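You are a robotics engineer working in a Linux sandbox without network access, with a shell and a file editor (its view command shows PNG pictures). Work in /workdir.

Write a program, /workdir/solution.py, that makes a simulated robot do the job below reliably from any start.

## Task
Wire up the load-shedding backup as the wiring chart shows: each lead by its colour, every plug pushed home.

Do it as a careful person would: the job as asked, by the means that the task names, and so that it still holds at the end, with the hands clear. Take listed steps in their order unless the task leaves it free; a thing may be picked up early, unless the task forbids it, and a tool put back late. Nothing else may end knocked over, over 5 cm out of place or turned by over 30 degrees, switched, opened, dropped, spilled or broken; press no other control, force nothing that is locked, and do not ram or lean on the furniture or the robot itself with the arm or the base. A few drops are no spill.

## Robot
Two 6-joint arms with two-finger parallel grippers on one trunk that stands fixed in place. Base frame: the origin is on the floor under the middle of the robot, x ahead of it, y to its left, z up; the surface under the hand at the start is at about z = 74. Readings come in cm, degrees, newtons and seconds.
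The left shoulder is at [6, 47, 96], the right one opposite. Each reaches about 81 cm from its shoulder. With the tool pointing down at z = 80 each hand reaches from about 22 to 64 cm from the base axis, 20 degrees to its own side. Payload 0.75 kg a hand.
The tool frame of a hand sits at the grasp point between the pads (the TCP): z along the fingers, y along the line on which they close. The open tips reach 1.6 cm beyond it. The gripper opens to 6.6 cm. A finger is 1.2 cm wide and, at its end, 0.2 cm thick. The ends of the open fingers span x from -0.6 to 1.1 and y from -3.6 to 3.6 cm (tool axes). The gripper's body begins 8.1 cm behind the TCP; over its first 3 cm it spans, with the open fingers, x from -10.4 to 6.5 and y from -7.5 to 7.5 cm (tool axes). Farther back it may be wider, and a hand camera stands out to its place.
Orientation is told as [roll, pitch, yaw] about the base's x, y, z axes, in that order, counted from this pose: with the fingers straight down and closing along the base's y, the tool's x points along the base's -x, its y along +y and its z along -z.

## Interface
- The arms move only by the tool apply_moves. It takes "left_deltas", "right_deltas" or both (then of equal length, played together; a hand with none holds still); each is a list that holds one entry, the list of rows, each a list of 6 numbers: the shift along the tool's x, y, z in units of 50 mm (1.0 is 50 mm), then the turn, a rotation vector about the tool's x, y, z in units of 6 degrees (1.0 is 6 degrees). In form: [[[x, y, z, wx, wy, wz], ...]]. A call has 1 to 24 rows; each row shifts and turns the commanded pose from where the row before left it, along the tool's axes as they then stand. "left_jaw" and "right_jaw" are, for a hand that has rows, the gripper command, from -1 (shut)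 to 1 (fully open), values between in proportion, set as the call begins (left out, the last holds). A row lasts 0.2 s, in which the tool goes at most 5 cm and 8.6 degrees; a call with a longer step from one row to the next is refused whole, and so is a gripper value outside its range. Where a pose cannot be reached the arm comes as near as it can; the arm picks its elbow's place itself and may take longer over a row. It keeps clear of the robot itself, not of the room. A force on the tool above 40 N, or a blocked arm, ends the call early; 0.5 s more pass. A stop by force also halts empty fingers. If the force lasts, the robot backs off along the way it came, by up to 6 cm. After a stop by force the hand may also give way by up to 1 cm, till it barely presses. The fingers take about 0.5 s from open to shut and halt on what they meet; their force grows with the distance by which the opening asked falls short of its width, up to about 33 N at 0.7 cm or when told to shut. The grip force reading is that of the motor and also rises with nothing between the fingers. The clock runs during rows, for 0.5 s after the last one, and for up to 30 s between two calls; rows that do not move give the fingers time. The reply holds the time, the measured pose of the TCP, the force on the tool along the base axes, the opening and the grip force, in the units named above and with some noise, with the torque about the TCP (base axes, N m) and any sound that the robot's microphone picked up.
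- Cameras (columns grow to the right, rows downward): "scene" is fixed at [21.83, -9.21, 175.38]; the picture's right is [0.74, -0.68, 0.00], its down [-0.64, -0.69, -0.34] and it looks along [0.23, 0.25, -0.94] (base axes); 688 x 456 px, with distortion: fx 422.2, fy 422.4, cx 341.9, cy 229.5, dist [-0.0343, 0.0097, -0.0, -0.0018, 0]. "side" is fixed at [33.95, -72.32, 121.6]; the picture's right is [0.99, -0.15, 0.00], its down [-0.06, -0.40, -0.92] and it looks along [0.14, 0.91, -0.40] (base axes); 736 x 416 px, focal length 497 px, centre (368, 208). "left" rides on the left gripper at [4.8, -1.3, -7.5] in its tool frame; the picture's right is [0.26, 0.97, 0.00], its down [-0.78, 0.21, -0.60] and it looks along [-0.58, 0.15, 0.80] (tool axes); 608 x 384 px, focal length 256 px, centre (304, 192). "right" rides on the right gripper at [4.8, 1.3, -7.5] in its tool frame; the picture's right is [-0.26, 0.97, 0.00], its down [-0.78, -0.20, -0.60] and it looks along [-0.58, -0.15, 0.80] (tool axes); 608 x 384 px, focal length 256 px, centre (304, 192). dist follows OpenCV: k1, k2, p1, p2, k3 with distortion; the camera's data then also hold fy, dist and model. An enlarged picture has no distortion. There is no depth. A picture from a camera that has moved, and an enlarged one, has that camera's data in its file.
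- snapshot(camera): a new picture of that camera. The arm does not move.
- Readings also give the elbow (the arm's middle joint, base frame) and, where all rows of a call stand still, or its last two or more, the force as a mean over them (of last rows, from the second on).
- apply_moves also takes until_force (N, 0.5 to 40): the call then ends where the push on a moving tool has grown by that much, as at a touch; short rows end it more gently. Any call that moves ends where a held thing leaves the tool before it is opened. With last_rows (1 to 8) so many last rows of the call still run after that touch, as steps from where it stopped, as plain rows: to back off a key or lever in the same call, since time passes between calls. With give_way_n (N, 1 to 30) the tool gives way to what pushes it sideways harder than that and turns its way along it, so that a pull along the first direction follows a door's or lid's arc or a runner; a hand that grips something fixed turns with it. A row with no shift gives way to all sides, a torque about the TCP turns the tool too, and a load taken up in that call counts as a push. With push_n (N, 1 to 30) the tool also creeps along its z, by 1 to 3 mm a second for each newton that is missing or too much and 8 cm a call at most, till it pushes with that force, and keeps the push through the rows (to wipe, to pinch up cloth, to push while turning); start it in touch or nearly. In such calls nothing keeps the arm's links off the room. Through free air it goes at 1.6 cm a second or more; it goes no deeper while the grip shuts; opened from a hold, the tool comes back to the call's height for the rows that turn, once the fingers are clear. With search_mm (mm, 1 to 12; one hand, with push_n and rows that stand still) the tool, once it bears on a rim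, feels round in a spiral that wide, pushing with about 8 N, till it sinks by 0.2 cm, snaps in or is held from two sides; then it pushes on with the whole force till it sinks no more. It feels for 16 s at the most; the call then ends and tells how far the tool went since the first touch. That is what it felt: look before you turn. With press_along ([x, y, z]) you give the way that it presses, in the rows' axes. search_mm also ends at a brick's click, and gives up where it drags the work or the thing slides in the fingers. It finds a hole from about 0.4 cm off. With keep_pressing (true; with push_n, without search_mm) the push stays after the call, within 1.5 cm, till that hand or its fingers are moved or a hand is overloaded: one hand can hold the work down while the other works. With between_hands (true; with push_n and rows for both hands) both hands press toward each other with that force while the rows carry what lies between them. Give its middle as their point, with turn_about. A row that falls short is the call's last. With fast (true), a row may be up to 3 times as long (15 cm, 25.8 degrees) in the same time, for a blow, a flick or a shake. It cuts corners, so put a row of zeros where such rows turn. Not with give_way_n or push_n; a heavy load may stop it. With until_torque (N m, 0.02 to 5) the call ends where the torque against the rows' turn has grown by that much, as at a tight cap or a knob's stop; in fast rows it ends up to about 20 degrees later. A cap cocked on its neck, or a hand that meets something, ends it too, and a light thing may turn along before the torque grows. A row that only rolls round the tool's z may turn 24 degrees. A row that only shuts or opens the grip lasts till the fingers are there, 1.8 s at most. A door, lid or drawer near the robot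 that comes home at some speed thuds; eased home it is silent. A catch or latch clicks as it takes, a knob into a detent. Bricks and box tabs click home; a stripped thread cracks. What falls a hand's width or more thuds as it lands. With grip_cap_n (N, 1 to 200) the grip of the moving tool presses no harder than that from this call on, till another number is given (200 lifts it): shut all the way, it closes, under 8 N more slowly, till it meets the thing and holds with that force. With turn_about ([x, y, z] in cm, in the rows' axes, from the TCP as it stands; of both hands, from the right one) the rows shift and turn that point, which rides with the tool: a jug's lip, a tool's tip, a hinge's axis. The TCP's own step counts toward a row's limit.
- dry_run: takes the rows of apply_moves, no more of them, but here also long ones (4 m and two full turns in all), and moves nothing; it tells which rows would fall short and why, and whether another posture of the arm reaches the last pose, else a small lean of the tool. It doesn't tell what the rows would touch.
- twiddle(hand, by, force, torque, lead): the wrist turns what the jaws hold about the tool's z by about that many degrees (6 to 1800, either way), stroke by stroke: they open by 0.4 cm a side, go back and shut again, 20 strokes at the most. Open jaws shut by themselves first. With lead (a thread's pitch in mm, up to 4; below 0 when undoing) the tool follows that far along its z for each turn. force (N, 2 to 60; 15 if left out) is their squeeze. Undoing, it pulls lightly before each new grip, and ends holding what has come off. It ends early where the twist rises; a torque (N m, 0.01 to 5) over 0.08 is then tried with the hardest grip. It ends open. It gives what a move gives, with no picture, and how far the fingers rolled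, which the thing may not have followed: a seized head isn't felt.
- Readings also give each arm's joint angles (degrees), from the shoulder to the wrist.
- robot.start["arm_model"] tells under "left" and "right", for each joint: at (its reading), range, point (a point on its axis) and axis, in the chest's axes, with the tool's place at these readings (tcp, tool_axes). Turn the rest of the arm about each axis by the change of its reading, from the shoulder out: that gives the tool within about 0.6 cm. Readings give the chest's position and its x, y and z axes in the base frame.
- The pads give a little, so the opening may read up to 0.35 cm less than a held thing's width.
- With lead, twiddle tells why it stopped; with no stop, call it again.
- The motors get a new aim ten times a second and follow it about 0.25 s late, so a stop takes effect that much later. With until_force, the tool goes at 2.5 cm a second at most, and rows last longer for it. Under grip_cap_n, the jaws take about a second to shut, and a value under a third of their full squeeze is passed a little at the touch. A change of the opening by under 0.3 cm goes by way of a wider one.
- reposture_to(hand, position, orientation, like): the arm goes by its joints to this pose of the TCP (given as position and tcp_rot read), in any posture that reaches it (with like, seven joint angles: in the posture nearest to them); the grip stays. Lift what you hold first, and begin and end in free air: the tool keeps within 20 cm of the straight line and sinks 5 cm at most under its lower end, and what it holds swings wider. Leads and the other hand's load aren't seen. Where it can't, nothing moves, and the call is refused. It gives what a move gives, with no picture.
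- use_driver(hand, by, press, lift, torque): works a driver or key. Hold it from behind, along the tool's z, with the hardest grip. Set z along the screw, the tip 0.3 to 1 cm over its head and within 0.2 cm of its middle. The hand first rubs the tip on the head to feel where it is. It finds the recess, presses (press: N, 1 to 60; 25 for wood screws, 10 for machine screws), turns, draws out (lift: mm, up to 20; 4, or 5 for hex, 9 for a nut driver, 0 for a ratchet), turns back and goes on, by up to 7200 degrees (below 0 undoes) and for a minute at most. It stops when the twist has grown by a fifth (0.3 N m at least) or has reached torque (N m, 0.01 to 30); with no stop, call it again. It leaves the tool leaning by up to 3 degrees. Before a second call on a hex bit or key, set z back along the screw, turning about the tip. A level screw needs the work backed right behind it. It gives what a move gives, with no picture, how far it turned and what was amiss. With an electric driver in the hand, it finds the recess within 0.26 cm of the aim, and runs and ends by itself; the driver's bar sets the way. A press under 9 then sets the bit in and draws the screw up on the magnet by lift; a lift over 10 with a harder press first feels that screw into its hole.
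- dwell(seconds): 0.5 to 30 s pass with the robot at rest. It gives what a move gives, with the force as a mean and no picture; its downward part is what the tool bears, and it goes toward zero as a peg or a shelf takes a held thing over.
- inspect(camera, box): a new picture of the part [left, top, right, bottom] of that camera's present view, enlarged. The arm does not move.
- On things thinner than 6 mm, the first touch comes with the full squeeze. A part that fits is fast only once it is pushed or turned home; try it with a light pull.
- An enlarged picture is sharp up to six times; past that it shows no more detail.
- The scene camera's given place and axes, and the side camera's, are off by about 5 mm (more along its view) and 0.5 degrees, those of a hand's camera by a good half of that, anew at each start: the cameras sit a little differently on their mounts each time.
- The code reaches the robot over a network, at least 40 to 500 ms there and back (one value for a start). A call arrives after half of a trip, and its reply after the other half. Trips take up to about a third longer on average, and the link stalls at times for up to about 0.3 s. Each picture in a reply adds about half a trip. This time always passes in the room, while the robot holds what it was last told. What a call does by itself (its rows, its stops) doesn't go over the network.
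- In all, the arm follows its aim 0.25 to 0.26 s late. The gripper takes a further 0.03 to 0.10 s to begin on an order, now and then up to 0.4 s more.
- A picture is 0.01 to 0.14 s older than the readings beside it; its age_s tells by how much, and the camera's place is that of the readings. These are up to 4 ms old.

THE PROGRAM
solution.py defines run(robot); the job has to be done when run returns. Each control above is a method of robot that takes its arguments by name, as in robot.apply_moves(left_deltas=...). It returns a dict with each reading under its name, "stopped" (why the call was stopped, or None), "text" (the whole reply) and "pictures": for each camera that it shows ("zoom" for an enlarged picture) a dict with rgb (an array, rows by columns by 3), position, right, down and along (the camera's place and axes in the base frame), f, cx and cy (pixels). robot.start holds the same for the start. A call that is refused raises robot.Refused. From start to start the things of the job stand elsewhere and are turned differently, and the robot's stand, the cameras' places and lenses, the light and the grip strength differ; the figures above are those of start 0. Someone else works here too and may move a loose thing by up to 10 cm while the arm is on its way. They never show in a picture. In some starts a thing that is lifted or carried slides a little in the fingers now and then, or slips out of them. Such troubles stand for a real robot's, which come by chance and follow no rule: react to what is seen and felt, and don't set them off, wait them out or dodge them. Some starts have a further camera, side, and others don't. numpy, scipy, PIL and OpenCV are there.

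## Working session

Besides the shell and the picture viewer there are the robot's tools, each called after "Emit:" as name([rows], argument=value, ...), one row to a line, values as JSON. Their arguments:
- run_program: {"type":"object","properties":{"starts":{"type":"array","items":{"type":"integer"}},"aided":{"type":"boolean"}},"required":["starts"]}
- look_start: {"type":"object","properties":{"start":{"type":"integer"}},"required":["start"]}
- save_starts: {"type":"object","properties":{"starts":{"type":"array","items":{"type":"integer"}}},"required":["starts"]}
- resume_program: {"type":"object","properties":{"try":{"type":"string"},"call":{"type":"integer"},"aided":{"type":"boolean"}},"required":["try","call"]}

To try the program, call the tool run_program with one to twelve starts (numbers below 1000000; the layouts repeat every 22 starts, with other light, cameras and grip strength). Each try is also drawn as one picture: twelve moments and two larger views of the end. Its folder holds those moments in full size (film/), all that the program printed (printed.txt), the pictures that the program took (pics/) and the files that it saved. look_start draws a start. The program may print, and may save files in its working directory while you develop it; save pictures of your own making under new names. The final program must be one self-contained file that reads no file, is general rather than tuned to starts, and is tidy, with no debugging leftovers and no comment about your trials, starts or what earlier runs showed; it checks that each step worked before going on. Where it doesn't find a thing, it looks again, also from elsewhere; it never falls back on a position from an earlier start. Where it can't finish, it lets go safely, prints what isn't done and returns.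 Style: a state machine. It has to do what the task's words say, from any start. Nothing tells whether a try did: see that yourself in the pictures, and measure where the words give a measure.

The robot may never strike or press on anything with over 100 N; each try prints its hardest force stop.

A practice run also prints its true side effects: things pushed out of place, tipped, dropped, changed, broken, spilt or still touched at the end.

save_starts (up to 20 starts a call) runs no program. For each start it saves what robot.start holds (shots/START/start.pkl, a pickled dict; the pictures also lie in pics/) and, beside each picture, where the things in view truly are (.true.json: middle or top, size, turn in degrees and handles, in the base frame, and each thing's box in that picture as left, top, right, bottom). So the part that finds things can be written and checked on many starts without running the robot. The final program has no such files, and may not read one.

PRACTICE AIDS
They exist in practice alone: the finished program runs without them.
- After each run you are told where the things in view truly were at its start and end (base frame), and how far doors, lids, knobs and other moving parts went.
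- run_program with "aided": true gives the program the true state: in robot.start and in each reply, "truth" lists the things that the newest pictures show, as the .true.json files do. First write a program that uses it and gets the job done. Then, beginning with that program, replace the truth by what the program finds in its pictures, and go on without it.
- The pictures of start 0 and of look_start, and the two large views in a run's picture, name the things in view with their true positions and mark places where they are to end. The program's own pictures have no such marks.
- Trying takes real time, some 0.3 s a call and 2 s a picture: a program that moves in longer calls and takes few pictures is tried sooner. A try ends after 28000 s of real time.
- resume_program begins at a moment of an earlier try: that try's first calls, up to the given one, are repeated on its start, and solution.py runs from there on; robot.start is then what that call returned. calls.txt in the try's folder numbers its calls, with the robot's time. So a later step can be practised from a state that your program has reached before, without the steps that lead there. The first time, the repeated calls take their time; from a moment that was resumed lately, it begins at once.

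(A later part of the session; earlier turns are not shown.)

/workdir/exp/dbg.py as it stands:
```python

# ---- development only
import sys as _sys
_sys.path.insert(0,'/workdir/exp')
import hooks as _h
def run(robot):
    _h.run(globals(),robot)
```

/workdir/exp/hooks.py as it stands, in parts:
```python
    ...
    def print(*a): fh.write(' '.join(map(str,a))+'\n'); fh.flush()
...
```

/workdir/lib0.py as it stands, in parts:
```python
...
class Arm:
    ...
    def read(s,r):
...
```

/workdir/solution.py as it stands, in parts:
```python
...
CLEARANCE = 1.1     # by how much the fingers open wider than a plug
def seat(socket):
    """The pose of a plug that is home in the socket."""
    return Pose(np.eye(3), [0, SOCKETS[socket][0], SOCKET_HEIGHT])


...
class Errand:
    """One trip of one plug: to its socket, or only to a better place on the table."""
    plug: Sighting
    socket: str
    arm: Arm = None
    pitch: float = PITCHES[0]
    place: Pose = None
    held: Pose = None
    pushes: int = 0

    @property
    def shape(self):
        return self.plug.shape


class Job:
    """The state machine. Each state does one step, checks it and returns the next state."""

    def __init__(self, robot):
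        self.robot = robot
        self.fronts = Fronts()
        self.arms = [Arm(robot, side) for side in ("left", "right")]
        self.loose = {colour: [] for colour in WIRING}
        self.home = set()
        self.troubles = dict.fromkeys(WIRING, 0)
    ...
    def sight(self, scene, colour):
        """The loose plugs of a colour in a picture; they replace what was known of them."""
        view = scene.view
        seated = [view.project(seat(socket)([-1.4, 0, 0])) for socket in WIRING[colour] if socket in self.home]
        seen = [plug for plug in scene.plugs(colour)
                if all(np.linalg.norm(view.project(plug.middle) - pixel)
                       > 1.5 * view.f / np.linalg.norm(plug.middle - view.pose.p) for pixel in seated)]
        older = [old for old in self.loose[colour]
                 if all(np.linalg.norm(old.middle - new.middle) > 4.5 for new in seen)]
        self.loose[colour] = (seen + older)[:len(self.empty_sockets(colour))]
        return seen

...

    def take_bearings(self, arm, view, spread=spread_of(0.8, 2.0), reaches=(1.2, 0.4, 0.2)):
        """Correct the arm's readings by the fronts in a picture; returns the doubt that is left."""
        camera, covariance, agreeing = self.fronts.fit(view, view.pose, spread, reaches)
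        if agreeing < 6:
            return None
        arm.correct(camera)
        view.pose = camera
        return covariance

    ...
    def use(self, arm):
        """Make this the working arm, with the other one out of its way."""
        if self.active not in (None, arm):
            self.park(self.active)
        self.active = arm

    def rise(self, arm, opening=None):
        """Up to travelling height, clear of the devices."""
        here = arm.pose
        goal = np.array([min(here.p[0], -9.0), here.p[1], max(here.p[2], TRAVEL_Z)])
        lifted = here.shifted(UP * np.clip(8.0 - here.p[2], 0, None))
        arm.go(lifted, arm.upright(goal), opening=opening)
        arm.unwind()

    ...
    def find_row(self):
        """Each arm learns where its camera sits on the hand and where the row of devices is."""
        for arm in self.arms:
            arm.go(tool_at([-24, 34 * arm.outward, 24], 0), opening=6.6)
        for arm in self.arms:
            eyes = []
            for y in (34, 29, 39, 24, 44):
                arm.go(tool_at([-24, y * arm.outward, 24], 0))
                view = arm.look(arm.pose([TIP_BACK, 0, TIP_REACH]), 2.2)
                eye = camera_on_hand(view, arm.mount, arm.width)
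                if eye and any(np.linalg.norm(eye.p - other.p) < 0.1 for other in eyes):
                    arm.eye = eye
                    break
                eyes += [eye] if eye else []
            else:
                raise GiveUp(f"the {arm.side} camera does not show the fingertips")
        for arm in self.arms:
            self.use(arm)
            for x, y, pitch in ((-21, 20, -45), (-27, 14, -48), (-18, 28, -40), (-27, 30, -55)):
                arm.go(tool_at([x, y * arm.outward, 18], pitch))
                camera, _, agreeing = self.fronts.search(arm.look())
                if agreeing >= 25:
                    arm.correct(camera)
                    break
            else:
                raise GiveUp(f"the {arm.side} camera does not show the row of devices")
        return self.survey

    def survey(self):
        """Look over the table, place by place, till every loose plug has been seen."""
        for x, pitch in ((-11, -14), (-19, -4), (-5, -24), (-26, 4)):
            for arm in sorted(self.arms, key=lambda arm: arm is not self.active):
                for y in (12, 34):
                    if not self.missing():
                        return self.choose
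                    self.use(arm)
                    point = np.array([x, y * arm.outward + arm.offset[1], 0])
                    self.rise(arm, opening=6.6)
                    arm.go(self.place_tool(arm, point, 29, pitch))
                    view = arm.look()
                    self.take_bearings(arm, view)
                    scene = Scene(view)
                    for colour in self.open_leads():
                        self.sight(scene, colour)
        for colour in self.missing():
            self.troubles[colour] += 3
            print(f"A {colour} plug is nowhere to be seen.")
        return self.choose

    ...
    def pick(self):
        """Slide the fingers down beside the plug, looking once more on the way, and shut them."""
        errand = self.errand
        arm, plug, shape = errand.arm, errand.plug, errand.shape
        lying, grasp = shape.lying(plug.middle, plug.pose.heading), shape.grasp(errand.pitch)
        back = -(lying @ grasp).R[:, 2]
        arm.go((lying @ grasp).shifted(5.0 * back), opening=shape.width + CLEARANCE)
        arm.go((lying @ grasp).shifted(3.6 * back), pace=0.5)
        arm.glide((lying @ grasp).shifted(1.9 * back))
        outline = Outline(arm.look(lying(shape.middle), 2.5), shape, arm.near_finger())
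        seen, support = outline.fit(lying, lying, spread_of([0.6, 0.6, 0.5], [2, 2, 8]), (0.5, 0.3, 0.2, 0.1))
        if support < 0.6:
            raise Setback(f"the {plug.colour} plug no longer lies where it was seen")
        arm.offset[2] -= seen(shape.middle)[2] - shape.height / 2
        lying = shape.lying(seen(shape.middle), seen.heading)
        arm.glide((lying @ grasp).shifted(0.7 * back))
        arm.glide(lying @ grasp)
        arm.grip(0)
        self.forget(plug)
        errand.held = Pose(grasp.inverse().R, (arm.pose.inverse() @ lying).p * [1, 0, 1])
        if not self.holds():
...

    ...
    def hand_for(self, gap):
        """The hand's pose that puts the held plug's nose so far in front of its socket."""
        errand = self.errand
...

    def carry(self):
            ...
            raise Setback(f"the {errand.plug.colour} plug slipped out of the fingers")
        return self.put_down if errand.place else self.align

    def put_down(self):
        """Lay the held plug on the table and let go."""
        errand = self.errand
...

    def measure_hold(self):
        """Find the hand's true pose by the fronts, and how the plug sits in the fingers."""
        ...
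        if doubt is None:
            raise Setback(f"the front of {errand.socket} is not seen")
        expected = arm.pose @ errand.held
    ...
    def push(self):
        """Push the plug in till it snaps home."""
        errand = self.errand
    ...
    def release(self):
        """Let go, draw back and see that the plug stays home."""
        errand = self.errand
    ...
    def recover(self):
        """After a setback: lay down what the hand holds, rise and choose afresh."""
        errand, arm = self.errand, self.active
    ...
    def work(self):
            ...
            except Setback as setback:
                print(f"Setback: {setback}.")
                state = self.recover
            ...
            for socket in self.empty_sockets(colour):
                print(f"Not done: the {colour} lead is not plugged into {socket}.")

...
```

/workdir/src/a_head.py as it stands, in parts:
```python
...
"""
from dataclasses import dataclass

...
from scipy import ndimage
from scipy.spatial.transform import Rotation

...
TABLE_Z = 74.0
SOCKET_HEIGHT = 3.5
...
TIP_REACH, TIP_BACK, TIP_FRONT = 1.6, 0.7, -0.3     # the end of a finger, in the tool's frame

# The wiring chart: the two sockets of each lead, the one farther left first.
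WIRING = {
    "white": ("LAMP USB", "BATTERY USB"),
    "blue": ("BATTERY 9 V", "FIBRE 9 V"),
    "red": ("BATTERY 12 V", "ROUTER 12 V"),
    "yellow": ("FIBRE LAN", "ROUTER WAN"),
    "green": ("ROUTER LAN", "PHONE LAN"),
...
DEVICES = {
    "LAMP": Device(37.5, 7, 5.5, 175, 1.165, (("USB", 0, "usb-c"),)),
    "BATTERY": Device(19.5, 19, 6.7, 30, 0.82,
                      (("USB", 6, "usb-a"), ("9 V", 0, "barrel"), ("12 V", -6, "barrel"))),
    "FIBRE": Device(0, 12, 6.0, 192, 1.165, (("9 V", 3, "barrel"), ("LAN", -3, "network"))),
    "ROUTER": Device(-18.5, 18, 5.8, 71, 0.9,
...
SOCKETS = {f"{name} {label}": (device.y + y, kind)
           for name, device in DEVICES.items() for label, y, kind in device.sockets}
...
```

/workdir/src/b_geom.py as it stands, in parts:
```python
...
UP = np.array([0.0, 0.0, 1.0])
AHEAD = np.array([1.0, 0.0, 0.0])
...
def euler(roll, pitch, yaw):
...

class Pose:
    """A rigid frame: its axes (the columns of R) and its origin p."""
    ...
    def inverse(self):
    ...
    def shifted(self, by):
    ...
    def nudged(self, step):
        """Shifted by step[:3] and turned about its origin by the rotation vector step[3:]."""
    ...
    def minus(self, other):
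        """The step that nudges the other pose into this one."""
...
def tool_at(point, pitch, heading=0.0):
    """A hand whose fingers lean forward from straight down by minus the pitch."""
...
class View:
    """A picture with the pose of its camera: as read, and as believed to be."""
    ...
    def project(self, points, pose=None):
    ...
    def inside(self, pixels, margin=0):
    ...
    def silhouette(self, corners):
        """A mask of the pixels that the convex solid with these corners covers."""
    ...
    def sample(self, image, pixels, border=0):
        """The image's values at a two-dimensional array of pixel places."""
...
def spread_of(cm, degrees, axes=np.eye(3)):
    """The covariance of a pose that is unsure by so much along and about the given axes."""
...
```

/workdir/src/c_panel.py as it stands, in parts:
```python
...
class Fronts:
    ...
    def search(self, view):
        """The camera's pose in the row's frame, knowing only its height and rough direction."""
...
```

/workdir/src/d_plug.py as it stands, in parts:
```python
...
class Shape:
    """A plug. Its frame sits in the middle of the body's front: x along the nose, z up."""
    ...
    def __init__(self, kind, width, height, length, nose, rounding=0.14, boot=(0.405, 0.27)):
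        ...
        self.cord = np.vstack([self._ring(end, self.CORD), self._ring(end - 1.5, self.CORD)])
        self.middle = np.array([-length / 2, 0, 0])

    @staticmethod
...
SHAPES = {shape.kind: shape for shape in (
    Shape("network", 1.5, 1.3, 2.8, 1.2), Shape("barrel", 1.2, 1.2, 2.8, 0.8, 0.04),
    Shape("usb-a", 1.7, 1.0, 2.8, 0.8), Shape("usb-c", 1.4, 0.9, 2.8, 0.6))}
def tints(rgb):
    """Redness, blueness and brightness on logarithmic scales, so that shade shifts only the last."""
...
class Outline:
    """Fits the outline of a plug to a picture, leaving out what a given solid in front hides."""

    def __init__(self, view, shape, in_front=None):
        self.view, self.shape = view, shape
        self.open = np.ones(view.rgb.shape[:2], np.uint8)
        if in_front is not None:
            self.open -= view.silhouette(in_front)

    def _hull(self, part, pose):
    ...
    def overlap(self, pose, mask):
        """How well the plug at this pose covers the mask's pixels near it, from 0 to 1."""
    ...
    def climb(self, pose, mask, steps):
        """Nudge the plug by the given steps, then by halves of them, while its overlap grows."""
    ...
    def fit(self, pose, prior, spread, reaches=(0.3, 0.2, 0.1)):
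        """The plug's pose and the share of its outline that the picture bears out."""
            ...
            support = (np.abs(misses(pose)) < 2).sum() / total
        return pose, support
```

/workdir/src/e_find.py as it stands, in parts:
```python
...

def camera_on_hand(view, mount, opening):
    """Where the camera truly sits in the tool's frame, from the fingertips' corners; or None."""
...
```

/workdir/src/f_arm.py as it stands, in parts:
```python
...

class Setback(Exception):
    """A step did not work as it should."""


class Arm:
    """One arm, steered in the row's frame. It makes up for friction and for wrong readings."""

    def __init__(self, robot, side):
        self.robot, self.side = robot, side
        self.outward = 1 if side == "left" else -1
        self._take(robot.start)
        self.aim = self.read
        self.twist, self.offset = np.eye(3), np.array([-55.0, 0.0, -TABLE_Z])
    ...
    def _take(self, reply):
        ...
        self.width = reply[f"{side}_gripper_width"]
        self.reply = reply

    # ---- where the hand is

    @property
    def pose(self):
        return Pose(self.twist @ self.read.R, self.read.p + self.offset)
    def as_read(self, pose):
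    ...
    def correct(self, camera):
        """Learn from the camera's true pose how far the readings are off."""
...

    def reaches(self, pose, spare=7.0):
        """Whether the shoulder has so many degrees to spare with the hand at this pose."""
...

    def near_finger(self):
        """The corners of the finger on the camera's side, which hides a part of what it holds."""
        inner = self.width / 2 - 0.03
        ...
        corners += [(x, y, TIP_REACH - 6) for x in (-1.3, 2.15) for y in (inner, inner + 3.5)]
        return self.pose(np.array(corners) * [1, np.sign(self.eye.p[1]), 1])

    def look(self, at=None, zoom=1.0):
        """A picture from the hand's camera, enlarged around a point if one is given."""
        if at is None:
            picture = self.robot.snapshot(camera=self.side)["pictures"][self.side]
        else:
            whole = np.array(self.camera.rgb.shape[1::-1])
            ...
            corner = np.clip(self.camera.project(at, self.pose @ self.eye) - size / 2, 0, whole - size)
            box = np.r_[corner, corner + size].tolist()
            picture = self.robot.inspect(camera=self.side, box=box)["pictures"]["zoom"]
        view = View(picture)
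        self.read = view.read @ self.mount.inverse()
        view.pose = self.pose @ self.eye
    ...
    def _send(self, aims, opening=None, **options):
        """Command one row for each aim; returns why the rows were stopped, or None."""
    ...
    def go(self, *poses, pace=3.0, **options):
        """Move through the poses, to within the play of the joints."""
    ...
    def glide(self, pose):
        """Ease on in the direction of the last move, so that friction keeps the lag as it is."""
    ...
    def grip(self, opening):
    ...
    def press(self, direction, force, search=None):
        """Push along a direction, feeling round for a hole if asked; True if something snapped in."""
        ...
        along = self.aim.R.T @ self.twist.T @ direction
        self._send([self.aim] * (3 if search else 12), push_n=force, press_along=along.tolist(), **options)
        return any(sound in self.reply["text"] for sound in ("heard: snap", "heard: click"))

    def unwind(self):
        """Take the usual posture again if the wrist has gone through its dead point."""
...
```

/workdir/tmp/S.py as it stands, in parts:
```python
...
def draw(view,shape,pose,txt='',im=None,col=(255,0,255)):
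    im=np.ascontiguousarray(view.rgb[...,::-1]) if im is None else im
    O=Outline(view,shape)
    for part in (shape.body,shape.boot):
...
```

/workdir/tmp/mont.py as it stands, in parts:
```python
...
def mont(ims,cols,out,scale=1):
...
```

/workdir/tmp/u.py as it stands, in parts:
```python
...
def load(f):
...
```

```bash
cd /workdir && ls runs/017_start2/film; python3 - <<'E'
import cv2,glob,sys
sys.path.insert(0,'tmp')
from mont import mont
fs=sorted(glob.glob('runs/017_start2/film/*'))
ims=[cv2.imread(f) for f in fs if f.endswith('png') or f.endswith('jpg')]
print([i.shape for i in ims][:3])
import numpy as np
g=lambda i:(255*(i/255.)**0.55).astype(np.uint8)
mont([g(ims[k]) for k in (0,4,7,11)],2,'tmp/m.png',1.0)
E
```

```text
00_0s.png
01_21s.png
02_58s.png
03_82s.png
04_124s.png
05_161s.png
06_225s.png
07_283s.png
08_393s.png
09_487s.png
10_636s.png
11_673s.png
[(400, 640, 3), (400, 640, 3), (400, 640, 3)]
```

View /workdir/tmp/m.png

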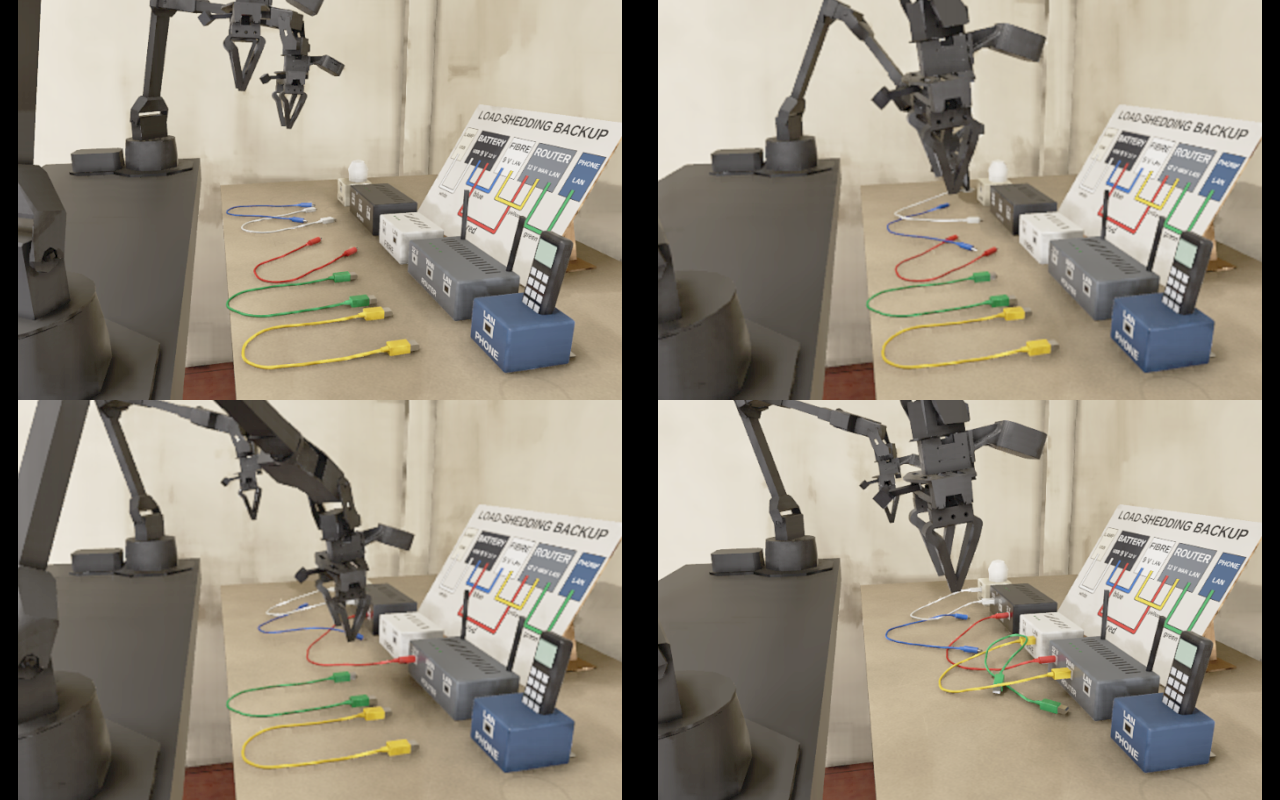

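```bash
cd /workdir && cp -r src src_v1 && python3 - <<'E'
p='src/d_plug.py'; s=open(p).read()
s=s.replace('''        self.middle = np.array([-length / 2, 0, 0])
''','''        self.middle, self.tail = np.array([-length / 2, 0, 0]), np.array([end, 0, 0])
''')
s=s.replace('''    """Fits the outline of a plug to a picture, leaving out what a given solid in front hides."""

    def __init__(self, view, shape, in_front=None):
        self.view, self.shape = view, shape
        self.open = np.ones(view.rgb.shape[:2], np.uint8)
        if in_front is not None:
            self.open -= view.silhouette(in_front)
''','''    """Fits the outline of a plug to a picture, leaving out the pixels of a mask of things in front."""

    def __init__(self, view, shape, hidden):
        self.view, self.shape, self.open = view, shape, 1 - hidden
''')
s=s.replace('''        return pose, support
''','''        return pose, support

    def best_fit(self, pose, spread, steps):
        """As fit, but where the pose is not borne out, also from the poses a given step away."""
        best = self.fit(pose, pose, spread)
        for step in steps:
            if best[1] > 0.85:
                break
            start = pose.nudged(np.kron(np.eye(2), pose.R) @ step)
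            best = max(best, self.fit(start, start, spread), key=lambda fit: fit[1])
        return best

''')
open(p,'w').write(s)

p='src/e_find.py'; s=open(p).read()
tail=s[s.index('def camera_on_hand'):]
head='''
@dataclass(eq=False)
class Sighting:
    """A plug seen lying on the table."""
    colour: str
    shape: Shape
    pose: Pose
    score: float = 1.0

    @property
    def middle(self):
        return self.pose(self.shape.middle)

    @property
    def level(self):
        return self.shape.lying(self.middle, self.pose.heading)


class Scene:
    """What one picture shows of the leads. The table's tint is taken from it unless it is given."""

    def __init__(self, view, table=None):
        self.view = view
        rows, columns = np.indices(view.rgb.shape[:2])
        rays = np.dstack([(np.dstack([columns, rows]) - view.centre) / view.f, np.ones(rows.shape)])
        rays = rays @ view.pose.R.T
        self.range = (view.pose.p[2] - 0.6) / np.maximum(-rays[..., 2], 1e-3)
        self.ground = view.pose.p + rays * self.range[..., None]
        self.zone = (self.ground[..., 0] < -0.7) & (self.ground[..., 0] > -30) & (self.range < 48)
        colours = tints(cv2.GaussianBlur(view.rgb, (0, 0), 0.8))
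        if table is None:
            table = colours[self.zone] if self.zone.any() else colours.reshape(-1, 3)
            table = np.median(table[table[:, 2] >= np.percentile(table[:, 2], 40)], axis=0)
        self.table = table
        red, blue, bright = np.moveaxis(colours - table, -1, 0)
        self.dark = bright < -0.9
        self.masks = {colour: cv2.morphologyEx(mask.astype(np.uint8), cv2.MORPH_OPEN, SPECK)
                      for colour, mask in {
            "white": (blue > 0.11) & (blue < 0.5) & (abs(red + 0.1) < 0.15) & (bright > -0.1),
            "blue": (blue > 0.55) & (red < -0.27),
            "red": red > 0.55,
            "yellow": (blue < -0.48) & (red > -0.25) & (red < 0.45),
            "green": (red < -0.42) & (blue < 0.1),
        }.items()}

    def others(self, *colours):
        """A mask of the leads that have none of these colours."""
        masks = [mask for colour, mask in self.masks.items() if colour not in colours]
        return cv2.dilate(np.max(masks, axis=0), SPECK)

    def share(self, mask, points):
        """The share of the points that fall on the mask."""
        return self.view.sample(mask.astype(np.float32), self.view.project(points)[None]).mean()

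    def _thick_spots(self, colour):
        """Places on the table where the colour, bridged under other cords, is wider than a cord."""
        mask, size = self.masks[colour], 2 * round(self.view.f / 70) + 1
        closed = cv2.morphologyEx(mask, cv2.MORPH_CLOSE, np.ones((size, size), np.uint8))
        thickness = cv2.distanceTransform(mask | (closed & self.others(colour)), cv2.DIST_L2, 5)
        thickness = thickness * self.range / self.view.f * self.zone
        for _ in range(5):
            peak = np.unravel_index(thickness.argmax(), thickness.shape)
            if thickness[peak] < 0.42:
                break
            if thickness[peak] < 1.4:
                yield self.ground[peak]
            thickness[np.linalg.norm(self.ground - self.ground[peak], axis=2) < 2.8] = 0

    def _plug_at(self, spot, colour, shape):
        mask = self.masks[colour]
        outline = Outline(self.view, shape, self.others(colour) & (1 - mask))
        guesses = [shape.lying(spot + along * euler(0, 0, heading)[:, 0], heading)
                   for heading in range(0, 360, 20) for along in (-0.3, 0.5)]
        guess = max(guesses, key=lambda pose: outline.overlap(pose, mask))
        steps = np.diag([0.2, 0.2, 0, 0, 0, np.radians(6)])[[0, 1, 5]]
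        guess = outline.climb(guess, mask, steps)[0]
        pose, support = outline.fit(guess, guess, spread_of([1, 1, 0.6], [2.5, 2.5, 15]))
        return Sighting(colour, shape, pose, min(support, outline.overlap(pose, mask) + 0.1))

    def plugs(self, colour, kinds):
        """The plugs of this colour and these kinds that lie in view, the clearest first."""
        found = [max((self._plug_at(spot, colour, SHAPES[kind]) for kind in kinds),
                     key=lambda plug: plug.score) for spot in self._thick_spots(colour)]
        return sorted((plug for plug in found if plug.score > 0.66), key=lambda plug: -plug.score)

    def _in_the_way(self, colour, frame, length, inner, outer):
        """The area of leads in a strip along the frame's x; its own colour may fill the middle."""
        strip = frame(grid(np.linspace(-length / 2, length / 2, 15), np.linspace(-outer, outer, 21), 0))
        beside = np.tile(np.abs(np.linspace(-outer, outer, 21)) > inner, 15)
        own = self.share(self.masks[colour], strip[beside]) * beside.mean()
        return (own + self.share(self.others(colour), strip)) * length * 2 * outer

    def entangled(self, plug):
        """Whether a cord lies on the plug or where the fingers would come down beside it."""
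        shape = plug.shape
        return self._in_the_way(plug.colour, plug.pose.shifted(plug.middle - plug.pose.p), shape.length - 0.4,
                                shape.width / 2 + 0.25, (shape.width + CLEARANCE) / 2 + 0.1) > 0.15

    def free_cord(self, plug):
        """Follow the plug's cord to where it lies free: a frame there, and how far behind the plug."""
        own, others = self.masks[plug.colour], self.others(plug.colour)
        frame, spots = plug.pose.shifted(plug.pose(plug.shape.tail) - plug.pose.p), []
        stretch = grid(np.linspace(-1.6, -0.3, 10), [-0.12, 0.12], 0)
        for step in range(1, 13):
            point = np.r_[frame.p[:2], max(Shape.CORD, 0.6 - 0.1 * step)]
            trials = [(self.share(own, trial(stretch)) + 0.5 * self.share(others, trial(stretch))
                       - 0.003 * abs(bend), trial) for bend in range(-40, 41, 5)
                      for trial in [Pose(euler(0, 0, frame.heading + bend), point)]]
            score, frame = max(trials, key=lambda trial: trial[0])
            if score < 0.3:
                break
            frame = frame.shifted(-0.8 * frame.R[:, 0])
            clutter = self._in_the_way(plug.colour, frame, 2.2, 0.55, 1.25)
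            spots.append((clutter + 0.02 * step, frame, 0.8 * step - plug.shape.tail[0]))
        if not spots:
            raise Setback(f"the cord of the {plug.colour} plug is not seen")
        return min(spots, key=lambda spot: spot[0])[1:]

    def clearance(self, points):
        """How far each point of the table is from any lead and from what the picture hides."""
        taken = (self.others() > 0) | self.dark
        taken[[0, -1]] = taken[:, [0, -1]] = True
        distance = cKDTree(self.ground[taken][::3, :2]).query(points[..., :2])[0]
        return distance * self.view.inside(self.view.project(points))


'''
open(p,'w').write(head+tail)

p='src/a_head.py'; s=open(p).read()
s=s.replace("from scipy.spatial.transform","from scipy.spatial import cKDTree\nfrom scipy.spatial.transform")
s=s.replace("# The wiring chart:","CLEARANCE = 1.1                                     # the fingers open so much wider than a plug\nSPECK = np.ones((3, 3), np.uint8)\n\n# The wiring chart:")
s+='''
class Setback(Exception):
    """A step did not work as it should."""


class GiveUp(Exception):
    """The job cannot go on."""

'''
open(p,'w').write(s)

p='src/b_geom.py'; s=open(p).read()
s=s.replace('''class Pose:''','''def grid(*axes):
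    """All points whose coordinates come from the given lists."""
    return np.stack(np.meshgrid(*axes, indexing="ij"), axis=-1).reshape(-1, len(axes))


class Pose:''')
open(p,'w').write(s)

p='src/f_arm.py'; s=open(p).read()
s=s.replace('''class Setback(Exception):
    """A step did not work as it should."""


''','')
a=s.index('    def reaches('); b=s.index('    def near_finger')
s=s[:a]+'''    def spare(self, pose):
        """The degrees that are left at this pose, to a joint's end or to the wrist's dead point."""
        hand = self.as_read(pose)
        span = hand([0, 0, -self.hand]) - self.shoulder
        length, outward = np.linalg.norm(span), span * [1, 1, 0] / np.linalg.norm(span[:2])
        cosine = (self.upper_arm ** 2 + length ** 2 - self.forearm ** 2) / (2 * self.upper_arm * length)
        if cosine > 1 or span @ outward < 14:
            return -90.0
        lean = np.arccos(span[2] / length) - np.arccos(cosine)
        forearm = (span - self.upper_arm * (np.sin(lean) * outward + np.cos(lean) * UP)) / self.forearm
        hinge = np.cross(forearm, hand.R[:, 2])
        axes = np.array([np.cross(UP, outward), hand.R[:, 1]])
        roll, spin = np.degrees(np.arccos(np.clip(axes @ hinge / (np.linalg.norm(hinge) + 1e-9), -1, 1)))
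        bend = np.degrees(np.arccos(np.clip(forearm @ hand.R[:, 2], -1, 1)))
        return min(self.most_lean - np.degrees(lean), bend - 7, 120 - bend, 100 - roll, 160 - spin)

    def room(self, pose):
        """The same for working at this pose and drawing back from it; nil if it meets the devices."""
        bulk = pose(np.vstack([grid([-1.5, 2.2], [-4.8, 4.8], [-4.4]), grid([-1.5, 6.5], [-7.5, 7.5], [-8.1])]))
        if np.any((bulk[:, 0] > -0.5) & (bulk[:, 2] < 8)):
            return 0.0
        return min(self.spare(pose), self.spare(drawn_back(pose, 2.2, 4.0)))

    def upright(self, point, heading=0.0):
        """The hand at a point, as steep as it reaches: that keeps the wrist off its dead point."""
        poses = [tool_at(point, pitch, heading) for pitch in range(0, -49, -8)]
        return max(poses, key=lambda pose: min(self.spare(pose), 5))

    def facing(self, point, distance, pitch, heading, ahead):
        """The hand's pose whose camera sees the point so many degrees ahead of the fingers' axis."""
        hand = tool_at(np.zeros(3), pitch, heading)
        sight = hand.R @ [-np.sin(np.radians(ahead)), 0, np.cos(np.radians(ahead))]
        return hand.shifted(point - distance * sight - hand(self.eye.p))

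'''+s[b:]
s=s.replace('''    def near_finger(self):
        """The corners of the finger on the camera's side, which hides a part of what it holds."""''','''    def near_finger(self, view):
        """A mask of the finger on the camera's side, which hides a part of what it holds."""''')
s=s.replace("return self.pose(np.array(corners) * [1, np.sign(self.eye.p[1]), 1])","return view.silhouette(self.pose(np.array(corners) * [1, np.sign(self.eye.p[1]), 1]))")
s=s.replace('''            picture = self.robot.snapshot(camera=self.side)["pictures"][self.side]
''','''            reply = self.robot.snapshot(camera=self.side)
''')
s=s.replace('''            box = np.r_[corner, corner + size].tolist()
            picture = self.robot.inspect(camera=self.side, box=box)["pictures"]["zoom"]
        view = View(picture)
''','''            reply = self.robot.inspect(camera=self.side, box=np.r_[corner, corner + size].tolist())
        self._listen(reply)
        view = View(reply["pictures"][self.side if at is None else "zoom"])
''')
s=s.replace('''        self.reply = reply
''','''        self.reply = reply
        self._listen(reply)

    def _listen(self, reply):
        self.sounds += re.findall(r"\\w+", " ".join(re.findall("heard:(.*)", reply.get("text", ""))))
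''')
s=s.replace('''        self._take(robot.start)
''','''        self.sounds, self.table_tint = [], None
        self._take(robot.start)
''')
s=s.replace('''        self._send([self.aim] * (3 if search else 12), push_n=force, press_along=along.tolist(), **options)
        return any(sound in self.reply["text"] for sound in ("heard: snap", "heard: click"))
''','''        heard = len(self.sounds)
        self._send([self.aim] * (3 if search else 8), push_n=force, press_along=along.tolist(), **options)
        self.aim = self.read
        return "snap" in self.sounds[heard:]
''')
s=s.replace('''class Arm:''','''def heading_of(hand):
    return wrap(hand.heading + 180)


def drawn_back(hand, level, along):
    """The hand moved back over the table, and then back along its fingers."""
    return hand.shifted(-level * euler(0, 0, heading_of(hand))[:, 0] - along * hand.R[:, 2])


class Arm:''')
open(p,'w').write(s)
p='src/a_head.py'; s=open(p).read()
s=s.replace("from dataclasses import dataclass","import re\nfrom dataclasses import dataclass")
open(p,'w').write(s)
E
cat > src/g_job.py <<'E'

# ---------------------------------------------------------------------------- the job

TRAVEL_Z, CARRY_Z = 12.0, 7.5
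PATIENCE = 14       # setbacks with one lead before it is left undone


def seat(socket):
    """The pose of a plug that is home in the socket."""
    return Pose(np.eye(3), [0, SOCKETS[socket][0], SOCKET_HEIGHT])


def shape_for(socket):
    return SHAPES[SOCKETS[socket][1]]


@dataclass
class Errand:
    """One trip of one plug: to its socket, or only to a better place on the table."""
    plug: Sighting
    socket: str
    by_cord: bool = False
    place: Pose = None      # where the plug is to be laid down, if not going to its socket
    arm: Arm = None
    pitch: float = 0.0
    cord: tuple = None      # a frame where the cord lies free, and how far behind the plug
    held: Pose = None       # the plug in the hand's frame
    pushes: int = 0

    @property
    def shape(self):
        return self.plug.shape

    @property
    def colour(self):
        return self.plug.colour

    def grasp(self, pitch, behind=5.5):
        """The hand's pose in the plug's frame. A plug that points back is taken from its front."""
        if not self.by_cord:
            return self.shape.grasp(pitch)
        about = euler(0, 0, 180 if abs(self.plug.pose.heading) > 100 else 0)
        return Pose(about, [-behind, 0, 0]) @ self.shape.grasp(pitch, -0.5)

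    def holds(self):
        """Whether the fingers stand as far apart as what they should hold is wide."""
        if self.by_cord:
            return 0.12 < self.arm.width < 0.95
        return abs(self.arm.width + 0.12 - self.shape.width) < 0.16

    def hand_for(self, gap):
        """The hand's pose that puts the held plug's nose so far in front of its socket."""
        return seat(self.socket).shifted(-(gap + self.shape.nose) * AHEAD) @ self.held.inverse()


class Job:
    """The state machine. Each state does one step, checks it and returns the next state."""

    def __init__(self, robot):
        self.robot = robot
        self.fronts = Fronts()
        self.arms = [Arm(robot, side) for side in ("left", "right")]
        self.active = None
        self.errand = None
        self.loose = {colour: [] for colour in WIRING}
        self.home = set()
        self.troubles = dict.fromkeys(WIRING, 0)
        self.failures_in_a_row = dict.fromkeys(WIRING, 0)
        self.checked = False

    # ---- what is known

    def empty_sockets(self, colour):
        return [socket for socket in WIRING[colour] if socket not in self.home]

    def open_leads(self):
        return [colour for colour in WIRING if self.empty_sockets(colour) and self.troubles[colour] < PATIENCE]

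    def missing(self):
        return [colour for colour in self.open_leads()
                if len(self.loose[colour]) < len(self.empty_sockets(colour))]

    def sight(self, scene, colour):
        """The loose plugs of a colour in a picture; they replace what was known of them."""
        view, sockets = scene.view, self.empty_sockets(colour)
        seated = [view.project(seat(socket)([-1.4, 0, 0])) for socket in WIRING[colour] if socket in self.home]
        seen = [plug for plug in scene.plugs(colour, sorted({SOCKETS[socket][1] for socket in sockets}))
                if all(np.linalg.norm(view.project(plug.middle) - pixel)
                       > 1.5 * view.f / np.linalg.norm(plug.middle - view.pose.p) for pixel in seated)]
        older = [old for old in self.loose[colour]
                 if all(np.linalg.norm(old.middle - new.middle) > 4.5 for new in seen)]
        self.loose[colour] = (seen + older)[:len(sockets)]
        return seen[:len(sockets)]

    def forget(self, plug):
        self.loose[plug.colour] = [other for other in self.loose[plug.colour] if other is not plug]

    def take_bearings(self, arm, view, spread=spread_of(0.8, 2.0), reaches=(1.2, 0.4, 0.2)):
        """Correct the arm's readings by the fronts in a picture; False if too little of them shows."""
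        camera, _, agreeing = self.fronts.fit(view, view.pose, spread, reaches)
        if agreeing >= 7:
            arm.correct(camera)
            view.pose = camera
        return agreeing >= 7

    # ---- plans

    def best_way(self, grasps, start, end, liked):
        """The arm and the pitch that bring a plug from one pose to another most easily, or None."""
        ways = [(min(room, arm.room(end @ grasp), 7), arm, pitch)
                for arm in self.arms for pitch, grasp in grasps.items()
                for room in [arm.room(start @ grasp)] if room > 2]
        ways = [way for way in ways if way[0] > 2]
        return max(ways, key=lambda way: way[0] - 0.12 * abs(way[2] - liked))[1:] if ways else None

    def way_home(self, start, socket):
        """The way into the socket. Over the phone's handset the hand must not stand too steeply."""
        pitches = range(-44, -19 if socket.startswith("PHONE") else -15, 4)
        return self.best_way({pitch: shape_for(socket).grasp(pitch) for pitch in pitches}, start, seat(socket), -28)

    def way_to(self, place):
        errand = self.errand
        return self.best_way({pitch: errand.grasp(pitch) for pitch in range(0, -41, -8)}, errand.plug.level, place, -12)

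    def first_usable(self, places):
        """The first place that the plug can be brought to, if possible one that leads on to its socket."""
        second_best = None
        for place in places:
            if self.way_to(place):
                if self.way_home(place, self.errand.socket):
                    return place
                second_best = second_best or place
        return second_best

    def pair_up(self, colour):
        """The next plug of a lead and its socket, chosen so that the lead is not crossed over itself."""
        plugs, sockets = sorted(self.loose[colour], key=lambda plug: -plug.middle[1]), self.empty_sockets(colour)
        if len(plugs) == 1:
            return plugs[0], sockets[0]
        if plugs[0].shape is not shape_for(sockets[0]) and plugs[1].shape is not shape_for(sockets[1]):
            plugs.reverse()
        spans = SOCKETS[sockets[0]][0] - plugs[1].middle[1], plugs[0].middle[1] - SOCKETS[sockets[1]][0]
        first = int(abs(spans[1] - 22) < abs(spans[0] - 22))
        return plugs[first], sockets[first]

    def lead_rank(self, colour):
        """Begun leads come first, then those that will lie over the fewest other plugs."""
        covered = sum(max(0, 4.5 - abs(plug.middle[1] - SOCKETS[socket][0]))
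                      for other in self.open_leads() if other != colour
                      for plug in self.loose[other] for socket in self.empty_sockets(colour))
        begun = len(self.loose[colour]) == 1 or (self.errand and self.errand.colour == colour)
        return self.troubles[colour] // 5, not begun, covered

    # ---- moves that several states share

    def use(self, arm):
        """Make this the working arm, with the other one out of its way."""
        if self.active not in (None, arm):
            self.park(self.active)
        self.active = arm

    def rise(self, arm, opening=None):
        """Up to travelling height, clear of the devices."""
        here = arm.pose
        if here.p[2] < TRAVEL_Z - 2:
            lifted = drawn_back(here, 0, np.clip(6.0 - here.p[2], 0, None)).shifted(2 * UP)
            arm.go(lifted, arm.upright([min(lifted.p[0], -7), lifted.p[1], TRAVEL_Z]), opening=opening)
        arm.unwind()

    def park(self, arm):
        self.rise(arm)
        arm.go(tool_at([31, 36 * arm.outward, TABLE_Z + 24] + arm.offset, -8))

    def view_from(self, arm, pose, at=None, zoom=1.0):
        """Bring the open hand to a pose high over the table and take a picture."""
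        self.use(arm)
        self.rise(arm)
        arm.go(pose, opening=6.6)
        view = arm.look(at, zoom)
        self.take_bearings(arm, view)
        return view

    def look_over(self, y, x=-19.0, z=22.0, pitch=-14):
        """A wide picture of the table about this y, which brings the loose plugs up to date."""
        arm = max(self.arms, key=lambda arm: (y - arm.offset[1]) * arm.outward)
        point = [max(x, 30 + arm.offset[0]), y, z]
        scene = Scene(self.view_from(arm, tool_at(point, pitch, -14 * arm.outward)))
        arm.table_tint = scene.table
        return scene

    def gap_at(self, arm, socket):
        """How far the right plug stands off the socket's front, as seen from here; None if it has none."""
        shape, home = shape_for(socket), seat(socket)
        colour = next(colour for colour in WIRING if socket in WIRING[colour])
        scene = Scene(arm.look(home(shape.middle), 4), arm.table_tint)
        outline = Outline(scene.view, shape, scene.others(colour, "white"))
        pose, support = outline.best_fit(home, spread_of([0.4, 0.07, 0.07], [3, 2, 2]), np.outer([-0.5, -1.0], np.eye(6)[0]))
        hole = home(grid([0], [-0.25, 0, 0.25], [-0.12, 0, 0.12]))
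        if support > 0.7 and scene.share(scene.masks[colour], pose(grid([-2.2, -1.4, -0.6], [-0.3, 0.3], [0.3]))) > 0.3:
            return -pose.p[0]
        return 0.0 if scene.share(scene.masks[colour] | scene.others(colour, "white"), hole) > 0.5 else None

    def watch_pose(self, y):
        """The hand's pose from which the fronts about this y and the plugs in them are seen."""
        return tool_at([-7, y, 13], -28)

    # ---- the states

    def find_row(self):
        """Each arm learns where its camera sits on the hand and where the row of devices is."""
        for arm in self.arms:
            arm.go(tool_at([-24, 34 * arm.outward, 24], 0), opening=6.6)
        for arm in self.arms:
            eyes = []
            for y in (34, 29, 39, 24, 44):
                arm.go(tool_at([-24, y * arm.outward, 24], 0))
                view = arm.look(arm.pose([TIP_BACK, 0, TIP_REACH]), 2.2)
                eye = camera_on_hand(view, arm.mount, arm.width)
                if eye and any(np.linalg.norm(eye.p - other.p) < 0.1 for other in eyes):
                    arm.eye = eye
                    break
                eyes += [eye] if eye else []
            else:
                raise GiveUp(f"the {arm.side} camera does not show the fingertips")
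        for arm in self.arms:
            self.use(arm)
            for x, y, pitch in ((-21, 20, -45), (-27, 14, -48), (-18, 28, -40), (-27, 30, -55)):
                arm.go(tool_at([x, y * arm.outward, 18], pitch))
                camera, _, agreeing = self.fronts.search(arm.look())
                if agreeing >= 25:
                    arm.correct(camera)
                    break
            else:
                raise GiveUp(f"the {arm.side} camera does not show the row of devices")
        return self.survey

    def survey(self):
        """Look over the table, place by place, till every loose plug has been seen."""
        near = self.errand.plug.middle[1] if self.errand else -40
        for ys, x, z, pitch in (((-33, -11, 11, 33), -19, 22, -14), ((-26, -8, 8, 26), -19, 22, 2),
                                ((-38, -20, -3, 3, 20, 38), -14, 18, -26)):
            for y in sorted(np.add(ys, self.active.offset[1]), key=lambda y: abs(y - near)):
                if not self.missing():
                    return self.choose
                scene = self.look_over(y, x, z, pitch)
                for colour in self.open_leads():
                    self.sight(scene, colour)
        for colour in self.missing():
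            self.troubles[colour] += 5
            print(f"A {colour} plug is nowhere to be seen.")
        return self.choose

    def choose(self):
        """Decide what comes next."""
        if any("pop" in arm.sounds for arm in self.arms) or not (self.open_leads() or self.checked):
            return self.check
        if not self.open_leads():
            return self.finish
        if self.missing():
            return self.survey
        colour = min(self.open_leads(), key=self.lead_rank)
        self.errand = Errand(*self.pair_up(colour), by_cord=self.failures_in_a_row[colour] % 3 == 2)
        return self.plan

    def plan(self):
        """Take the plug straight to its socket if one hand can, else find it a better place."""
        errand = self.errand
        way = None if errand.by_cord else self.way_home(errand.plug.level, errand.socket)
        if not way:
            return self.stage
        errand.arm, errand.pitch = way
        return self.locate

    def stage(self):
        """Find a clear spot on the table from which the plug can go on."""
        errand = self.errand
        middle, nearest = errand.plug.middle, 36 + self.active.offset[0]
        headings = (-90, 90) if abs(errand.plug.pose.heading) > 100 and errand.by_cord else (0, -25, 25)
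        rough = grid(np.arange(-9, nearest, -4), np.arange(-42, 43, 3), headings[:2])
        rough = rough[np.argsort(np.linalg.norm(rough[:, :2] - middle[:2], axis=1))]
        aim = self.first_usable(errand.shape.lying(spot, spot[2]) for spot in rough)
        if aim is None:
            if errand.by_cord:
                raise Setback(f"no hand reaches the {errand.colour} plug")
            errand.by_cord = True
            return self.stage
        scene = self.look_over(aim.p[1], aim.p[0] - 9)
        places = [errand.shape.lying(spot, spot[2])
                  for spot in grid(np.arange(-6.5, nearest, -1.5), aim.p[1] + np.arange(-14, 15), headings)]
        clear = scene.clearance(np.array([place(grid([0.5, -1.4, -3.5], [0], [0])) for place in places])).min(1)
        worth = np.minimum(clear, 3.5) - [0.06 * np.linalg.norm(place.p - aim.p) + 0.004 * abs(place.heading)
                                          for place in places]
        errand.place = self.first_usable(places[k] for k in np.argsort(-worth)[:150]) or aim
        errand.arm, errand.pitch = self.way_to(errand.place)
        return self.locate

    def locate(self):
        """Look at the plug along the line on which the fingers will come down."""
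        errand = self.errand
        arm, old = errand.arm, errand.plug
        heading = heading_of(old.level @ errand.grasp(errand.pitch))
        pose = arm.facing(old.middle, 22, min(errand.pitch + 25, 4), heading, 25)
        scene = Scene(self.view_from(arm, pose, old.middle, 1.4))
        self.forget(old)
        seen = self.sight(scene, old.colour)
        if not seen:
            raise Setback(f"the {old.colour} plug is not where it was seen")
        errand.plug = plug = min(seen, key=lambda plug: np.linalg.norm(plug.middle - old.middle))
        if np.linalg.norm((plug.middle - old.middle)[:2]) > 3 or abs(wrap(plug.pose.heading - old.pose.heading)) > 20:
            self.troubles[old.colour] += 0.3
            return self.choose
        if plug.shape is not shape_for(errand.socket):
            self.troubles[old.colour] += 0.3
            errand.socket = next(other for other in WIRING[old.colour] if other != errand.socket)
            errand.place = None
            return self.plan
        arm.offset[2] -= plug.middle[2] - plug.shape.height / 2
        if errand.by_cord:
            errand.cord = scene.free_cord(plug)
            return self.pick_cord
        if scene.entangled(plug):
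            errand.by_cord = True
            return self.stage
        return self.pick

    def pick(self):
        """Slide the fingers down beside the plug, looking once more on the way, and shut them."""
        errand = self.errand
        arm, shape, lying, grasp = errand.arm, errand.shape, errand.plug.level, errand.grasp(errand.pitch)
        arm.go(drawn_back(lying @ grasp, 0, 5.0), opening=shape.width + CLEARANCE)
        arm.go(drawn_back(lying @ grasp, 0, 3.6), pace=0.5)
        arm.glide(drawn_back(lying @ grasp, 0, 1.9))
        scene = Scene(arm.look(lying(shape.middle), 2.5), arm.table_tint)
        outline = Outline(scene.view, shape, arm.near_finger(scene.view) | scene.others(errand.colour, "white"))
        seen, support = outline.fit(lying, lying, spread_of([0.6, 0.6, 0.5], [2, 2, 8]), (0.5, 0.3, 0.2, 0.1))
        if support < 0.6:
            raise Setback(f"the {errand.colour} plug no longer lies where it was seen")
        arm.offset[2] -= seen(shape.middle)[2] - shape.height / 2
        lying = shape.lying(seen(shape.middle), seen.heading)
        arm.glide(drawn_back(lying @ grasp, 0, 0.7))
        arm.glide(lying @ grasp)
        arm.grip(0)
        errand.held = Pose(grasp.inverse().R, (arm.pose.inverse() @ lying).p * [1, 0, 1])
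        return self.carry

    def pick_cord(self):
        """Pinch the cord behind the plug, with the fingertips on the table."""
        errand = self.errand
        arm, (spot, behind) = errand.arm, errand.cord
        grasp = errand.grasp(errand.pitch, behind)
        hand = Pose(spot.R, [*spot([behind, 0, 0])[:2], errand.shape.height / 2]) @ grasp
        arm.go(drawn_back(hand, 0, 5.0), opening=1.8)
        arm.go(drawn_back(hand, 0, 3.6), pace=0.5)
        arm.glide(drawn_back(hand, 0, 1.9))
        arm.glide(drawn_back(hand, 0, 0.4))
        arm.press(-UP, 2)
        arm.grip(0)
        errand.held = grasp.inverse()
        return self.carry

    def carry(self):
        """Draw the plug out, lift it and bring it over the other leads to its socket or its new place."""
        errand = self.errand
        arm, here = errand.arm, errand.arm.pose
        if not errand.holds():
            raise Setback(f"the fingers shut to {arm.width} cm, not on the {errand.colour} lead")
        self.forget(errand.plug)
        height = CARRY_Z + (np.linalg.norm(errand.held.p) if errand.by_cord else 0)
        if errand.place:
            heading = heading_of(errand.place @ errand.held.inverse())
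            over = [arm.upright([*errand.place(errand.shape.middle)[:2], height], heading)]
        else:
            over = [arm.upright([-8.5, seat(errand.socket).p[1], height])]
        out = drawn_back(here, 0 if errand.by_cord else 2.2, 0).shifted(0.6 * UP)
        up = drawn_back(out, 0, 3.5)
        arm.go(here.shifted(0.6 * UP), out, up,
               arm.upright([min(up.p[0], -8), up.p[1], height], heading_of(here)), *over, pace=2.0)
        if not errand.holds():
            raise Setback(f"the {errand.colour} plug slipped out of the fingers")
        return self.put_down if errand.place else self.align

    def put_down(self):
        """Lay the held plug on the table and let go."""
        errand = self.errand
        arm, goal = errand.arm, errand.place @ errand.held.inverse()
        arm.go(goal.shifted(1.8 * UP), pace=1.0)
        arm.glide(goal.shifted(0.2 * UP))
        arm.grip(arm.width + CLEARANCE)
        errand.held = None
        errand.plug = Sighting(errand.colour, errand.shape, errand.place)
        self.loose[errand.colour].insert(0, errand.plug)
        self.troubles[errand.colour] += 0.5
        self.failures_in_a_row[errand.colour] += errand.by_cord and self.failures_in_a_row[errand.colour] % 3 == 2
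        self.rise(arm)
        return self.choose

    def measure_hold(self):
        """Find how the plug sits in the fingers; returns how far its nose is past the socket's mouth."""
        errand = self.errand
        arm, shape = errand.arm, errand.shape
        scene = Scene(arm.look((arm.pose @ errand.held)(shape.middle), 3), arm.table_tint)
        expected = arm.pose @ errand.held
        outline = Outline(scene.view, shape, arm.near_finger(scene.view) | scene.others(errand.colour, "white"))
        slides = np.diag([0.5, 0, 0.35, 0, 0.25, 0])[[0, 2, 4]]
        pose, support = outline.best_fit(expected, spread_of([0.3, 0.04, 0.2], [0.7, 6, 0.7], expected.R), [*slides, *-slides])
        if support < 0.6:
            raise Setback(f"the {errand.colour} plug is not seen between the fingers")
        errand.held = arm.pose.inverse() @ pose
        hand = errand.hand_for(-shape.nose)
        if hand([TIP_FRONT, 0, TIP_REACH])[0] > -0.15 or not 0.2 < hand.R[0, 2] < 0.8 or arm.spare(hand) < 0:
            raise Setback(f"the {errand.colour} plug has slid in the fingers")
        return pose([shape.nose, 0, 0])[0]

    def align(self):
        """Take bearings from above the socket, then bring the nose up to the hole in a few legs."""
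        errand = self.errand
        arm = errand.arm
        for gap, above in ((2.0, 6.5), (3.5, 9.0)):
            arm.go(errand.hand_for(gap).shifted(above * UP), pace=2.0)
            if self.take_bearings(arm, arm.look(), spread_of(1.2, 3.0), (1.6, 0.8, 0.4, 0.2)):
                break
        else:
            raise Setback(f"the front of {errand.socket} is not seen")
        self.measure_hold()
        arm.go(errand.hand_for(4.4).shifted(1.0 * UP), errand.hand_for(3.6), pace=1.5)
        arm.glide(errand.hand_for(2.4))
        arm.glide(errand.hand_for(1.3))
        self.take_bearings(arm, arm.look(), spread_of(0.25, 0.7), (0.6, 0.3, 0.2))
        self.measure_hold()
        arm.glide(errand.hand_for(0.6))
        arm.glide(errand.hand_for(0.2))
        return self.push

    def push(self):
        """Push the plug in till it snaps home."""
        errand = self.errand
        arm = errand.arm
        errand.pushes += 1
        if arm.press(AHEAD, 20, 4 + 2 * errand.pushes):
            return self.release
        if self.measure_hold() > 0.25 and (arm.press(AHEAD, 30, 2) or self.measure_hold() > errand.shape.nose - 0.1):
            return self.release
        arm.go(arm.pose.shifted(-2.5 * AHEAD), errand.hand_for(3.5).shifted(2 * UP), pace=0.8)
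        if errand.pushes == 3:
            raise Setback(f"the {errand.colour} plug does not go into {errand.socket}")
        return self.align

    def release(self):
        """Let go, draw back and see that the plug stays home."""
        errand = self.errand
        arm = errand.arm
        arm.grip(errand.shape.width + CLEARANCE)
        errand.held = None
        arm.go(drawn_back(arm.pose, 0, 3.5), pace=1.2)
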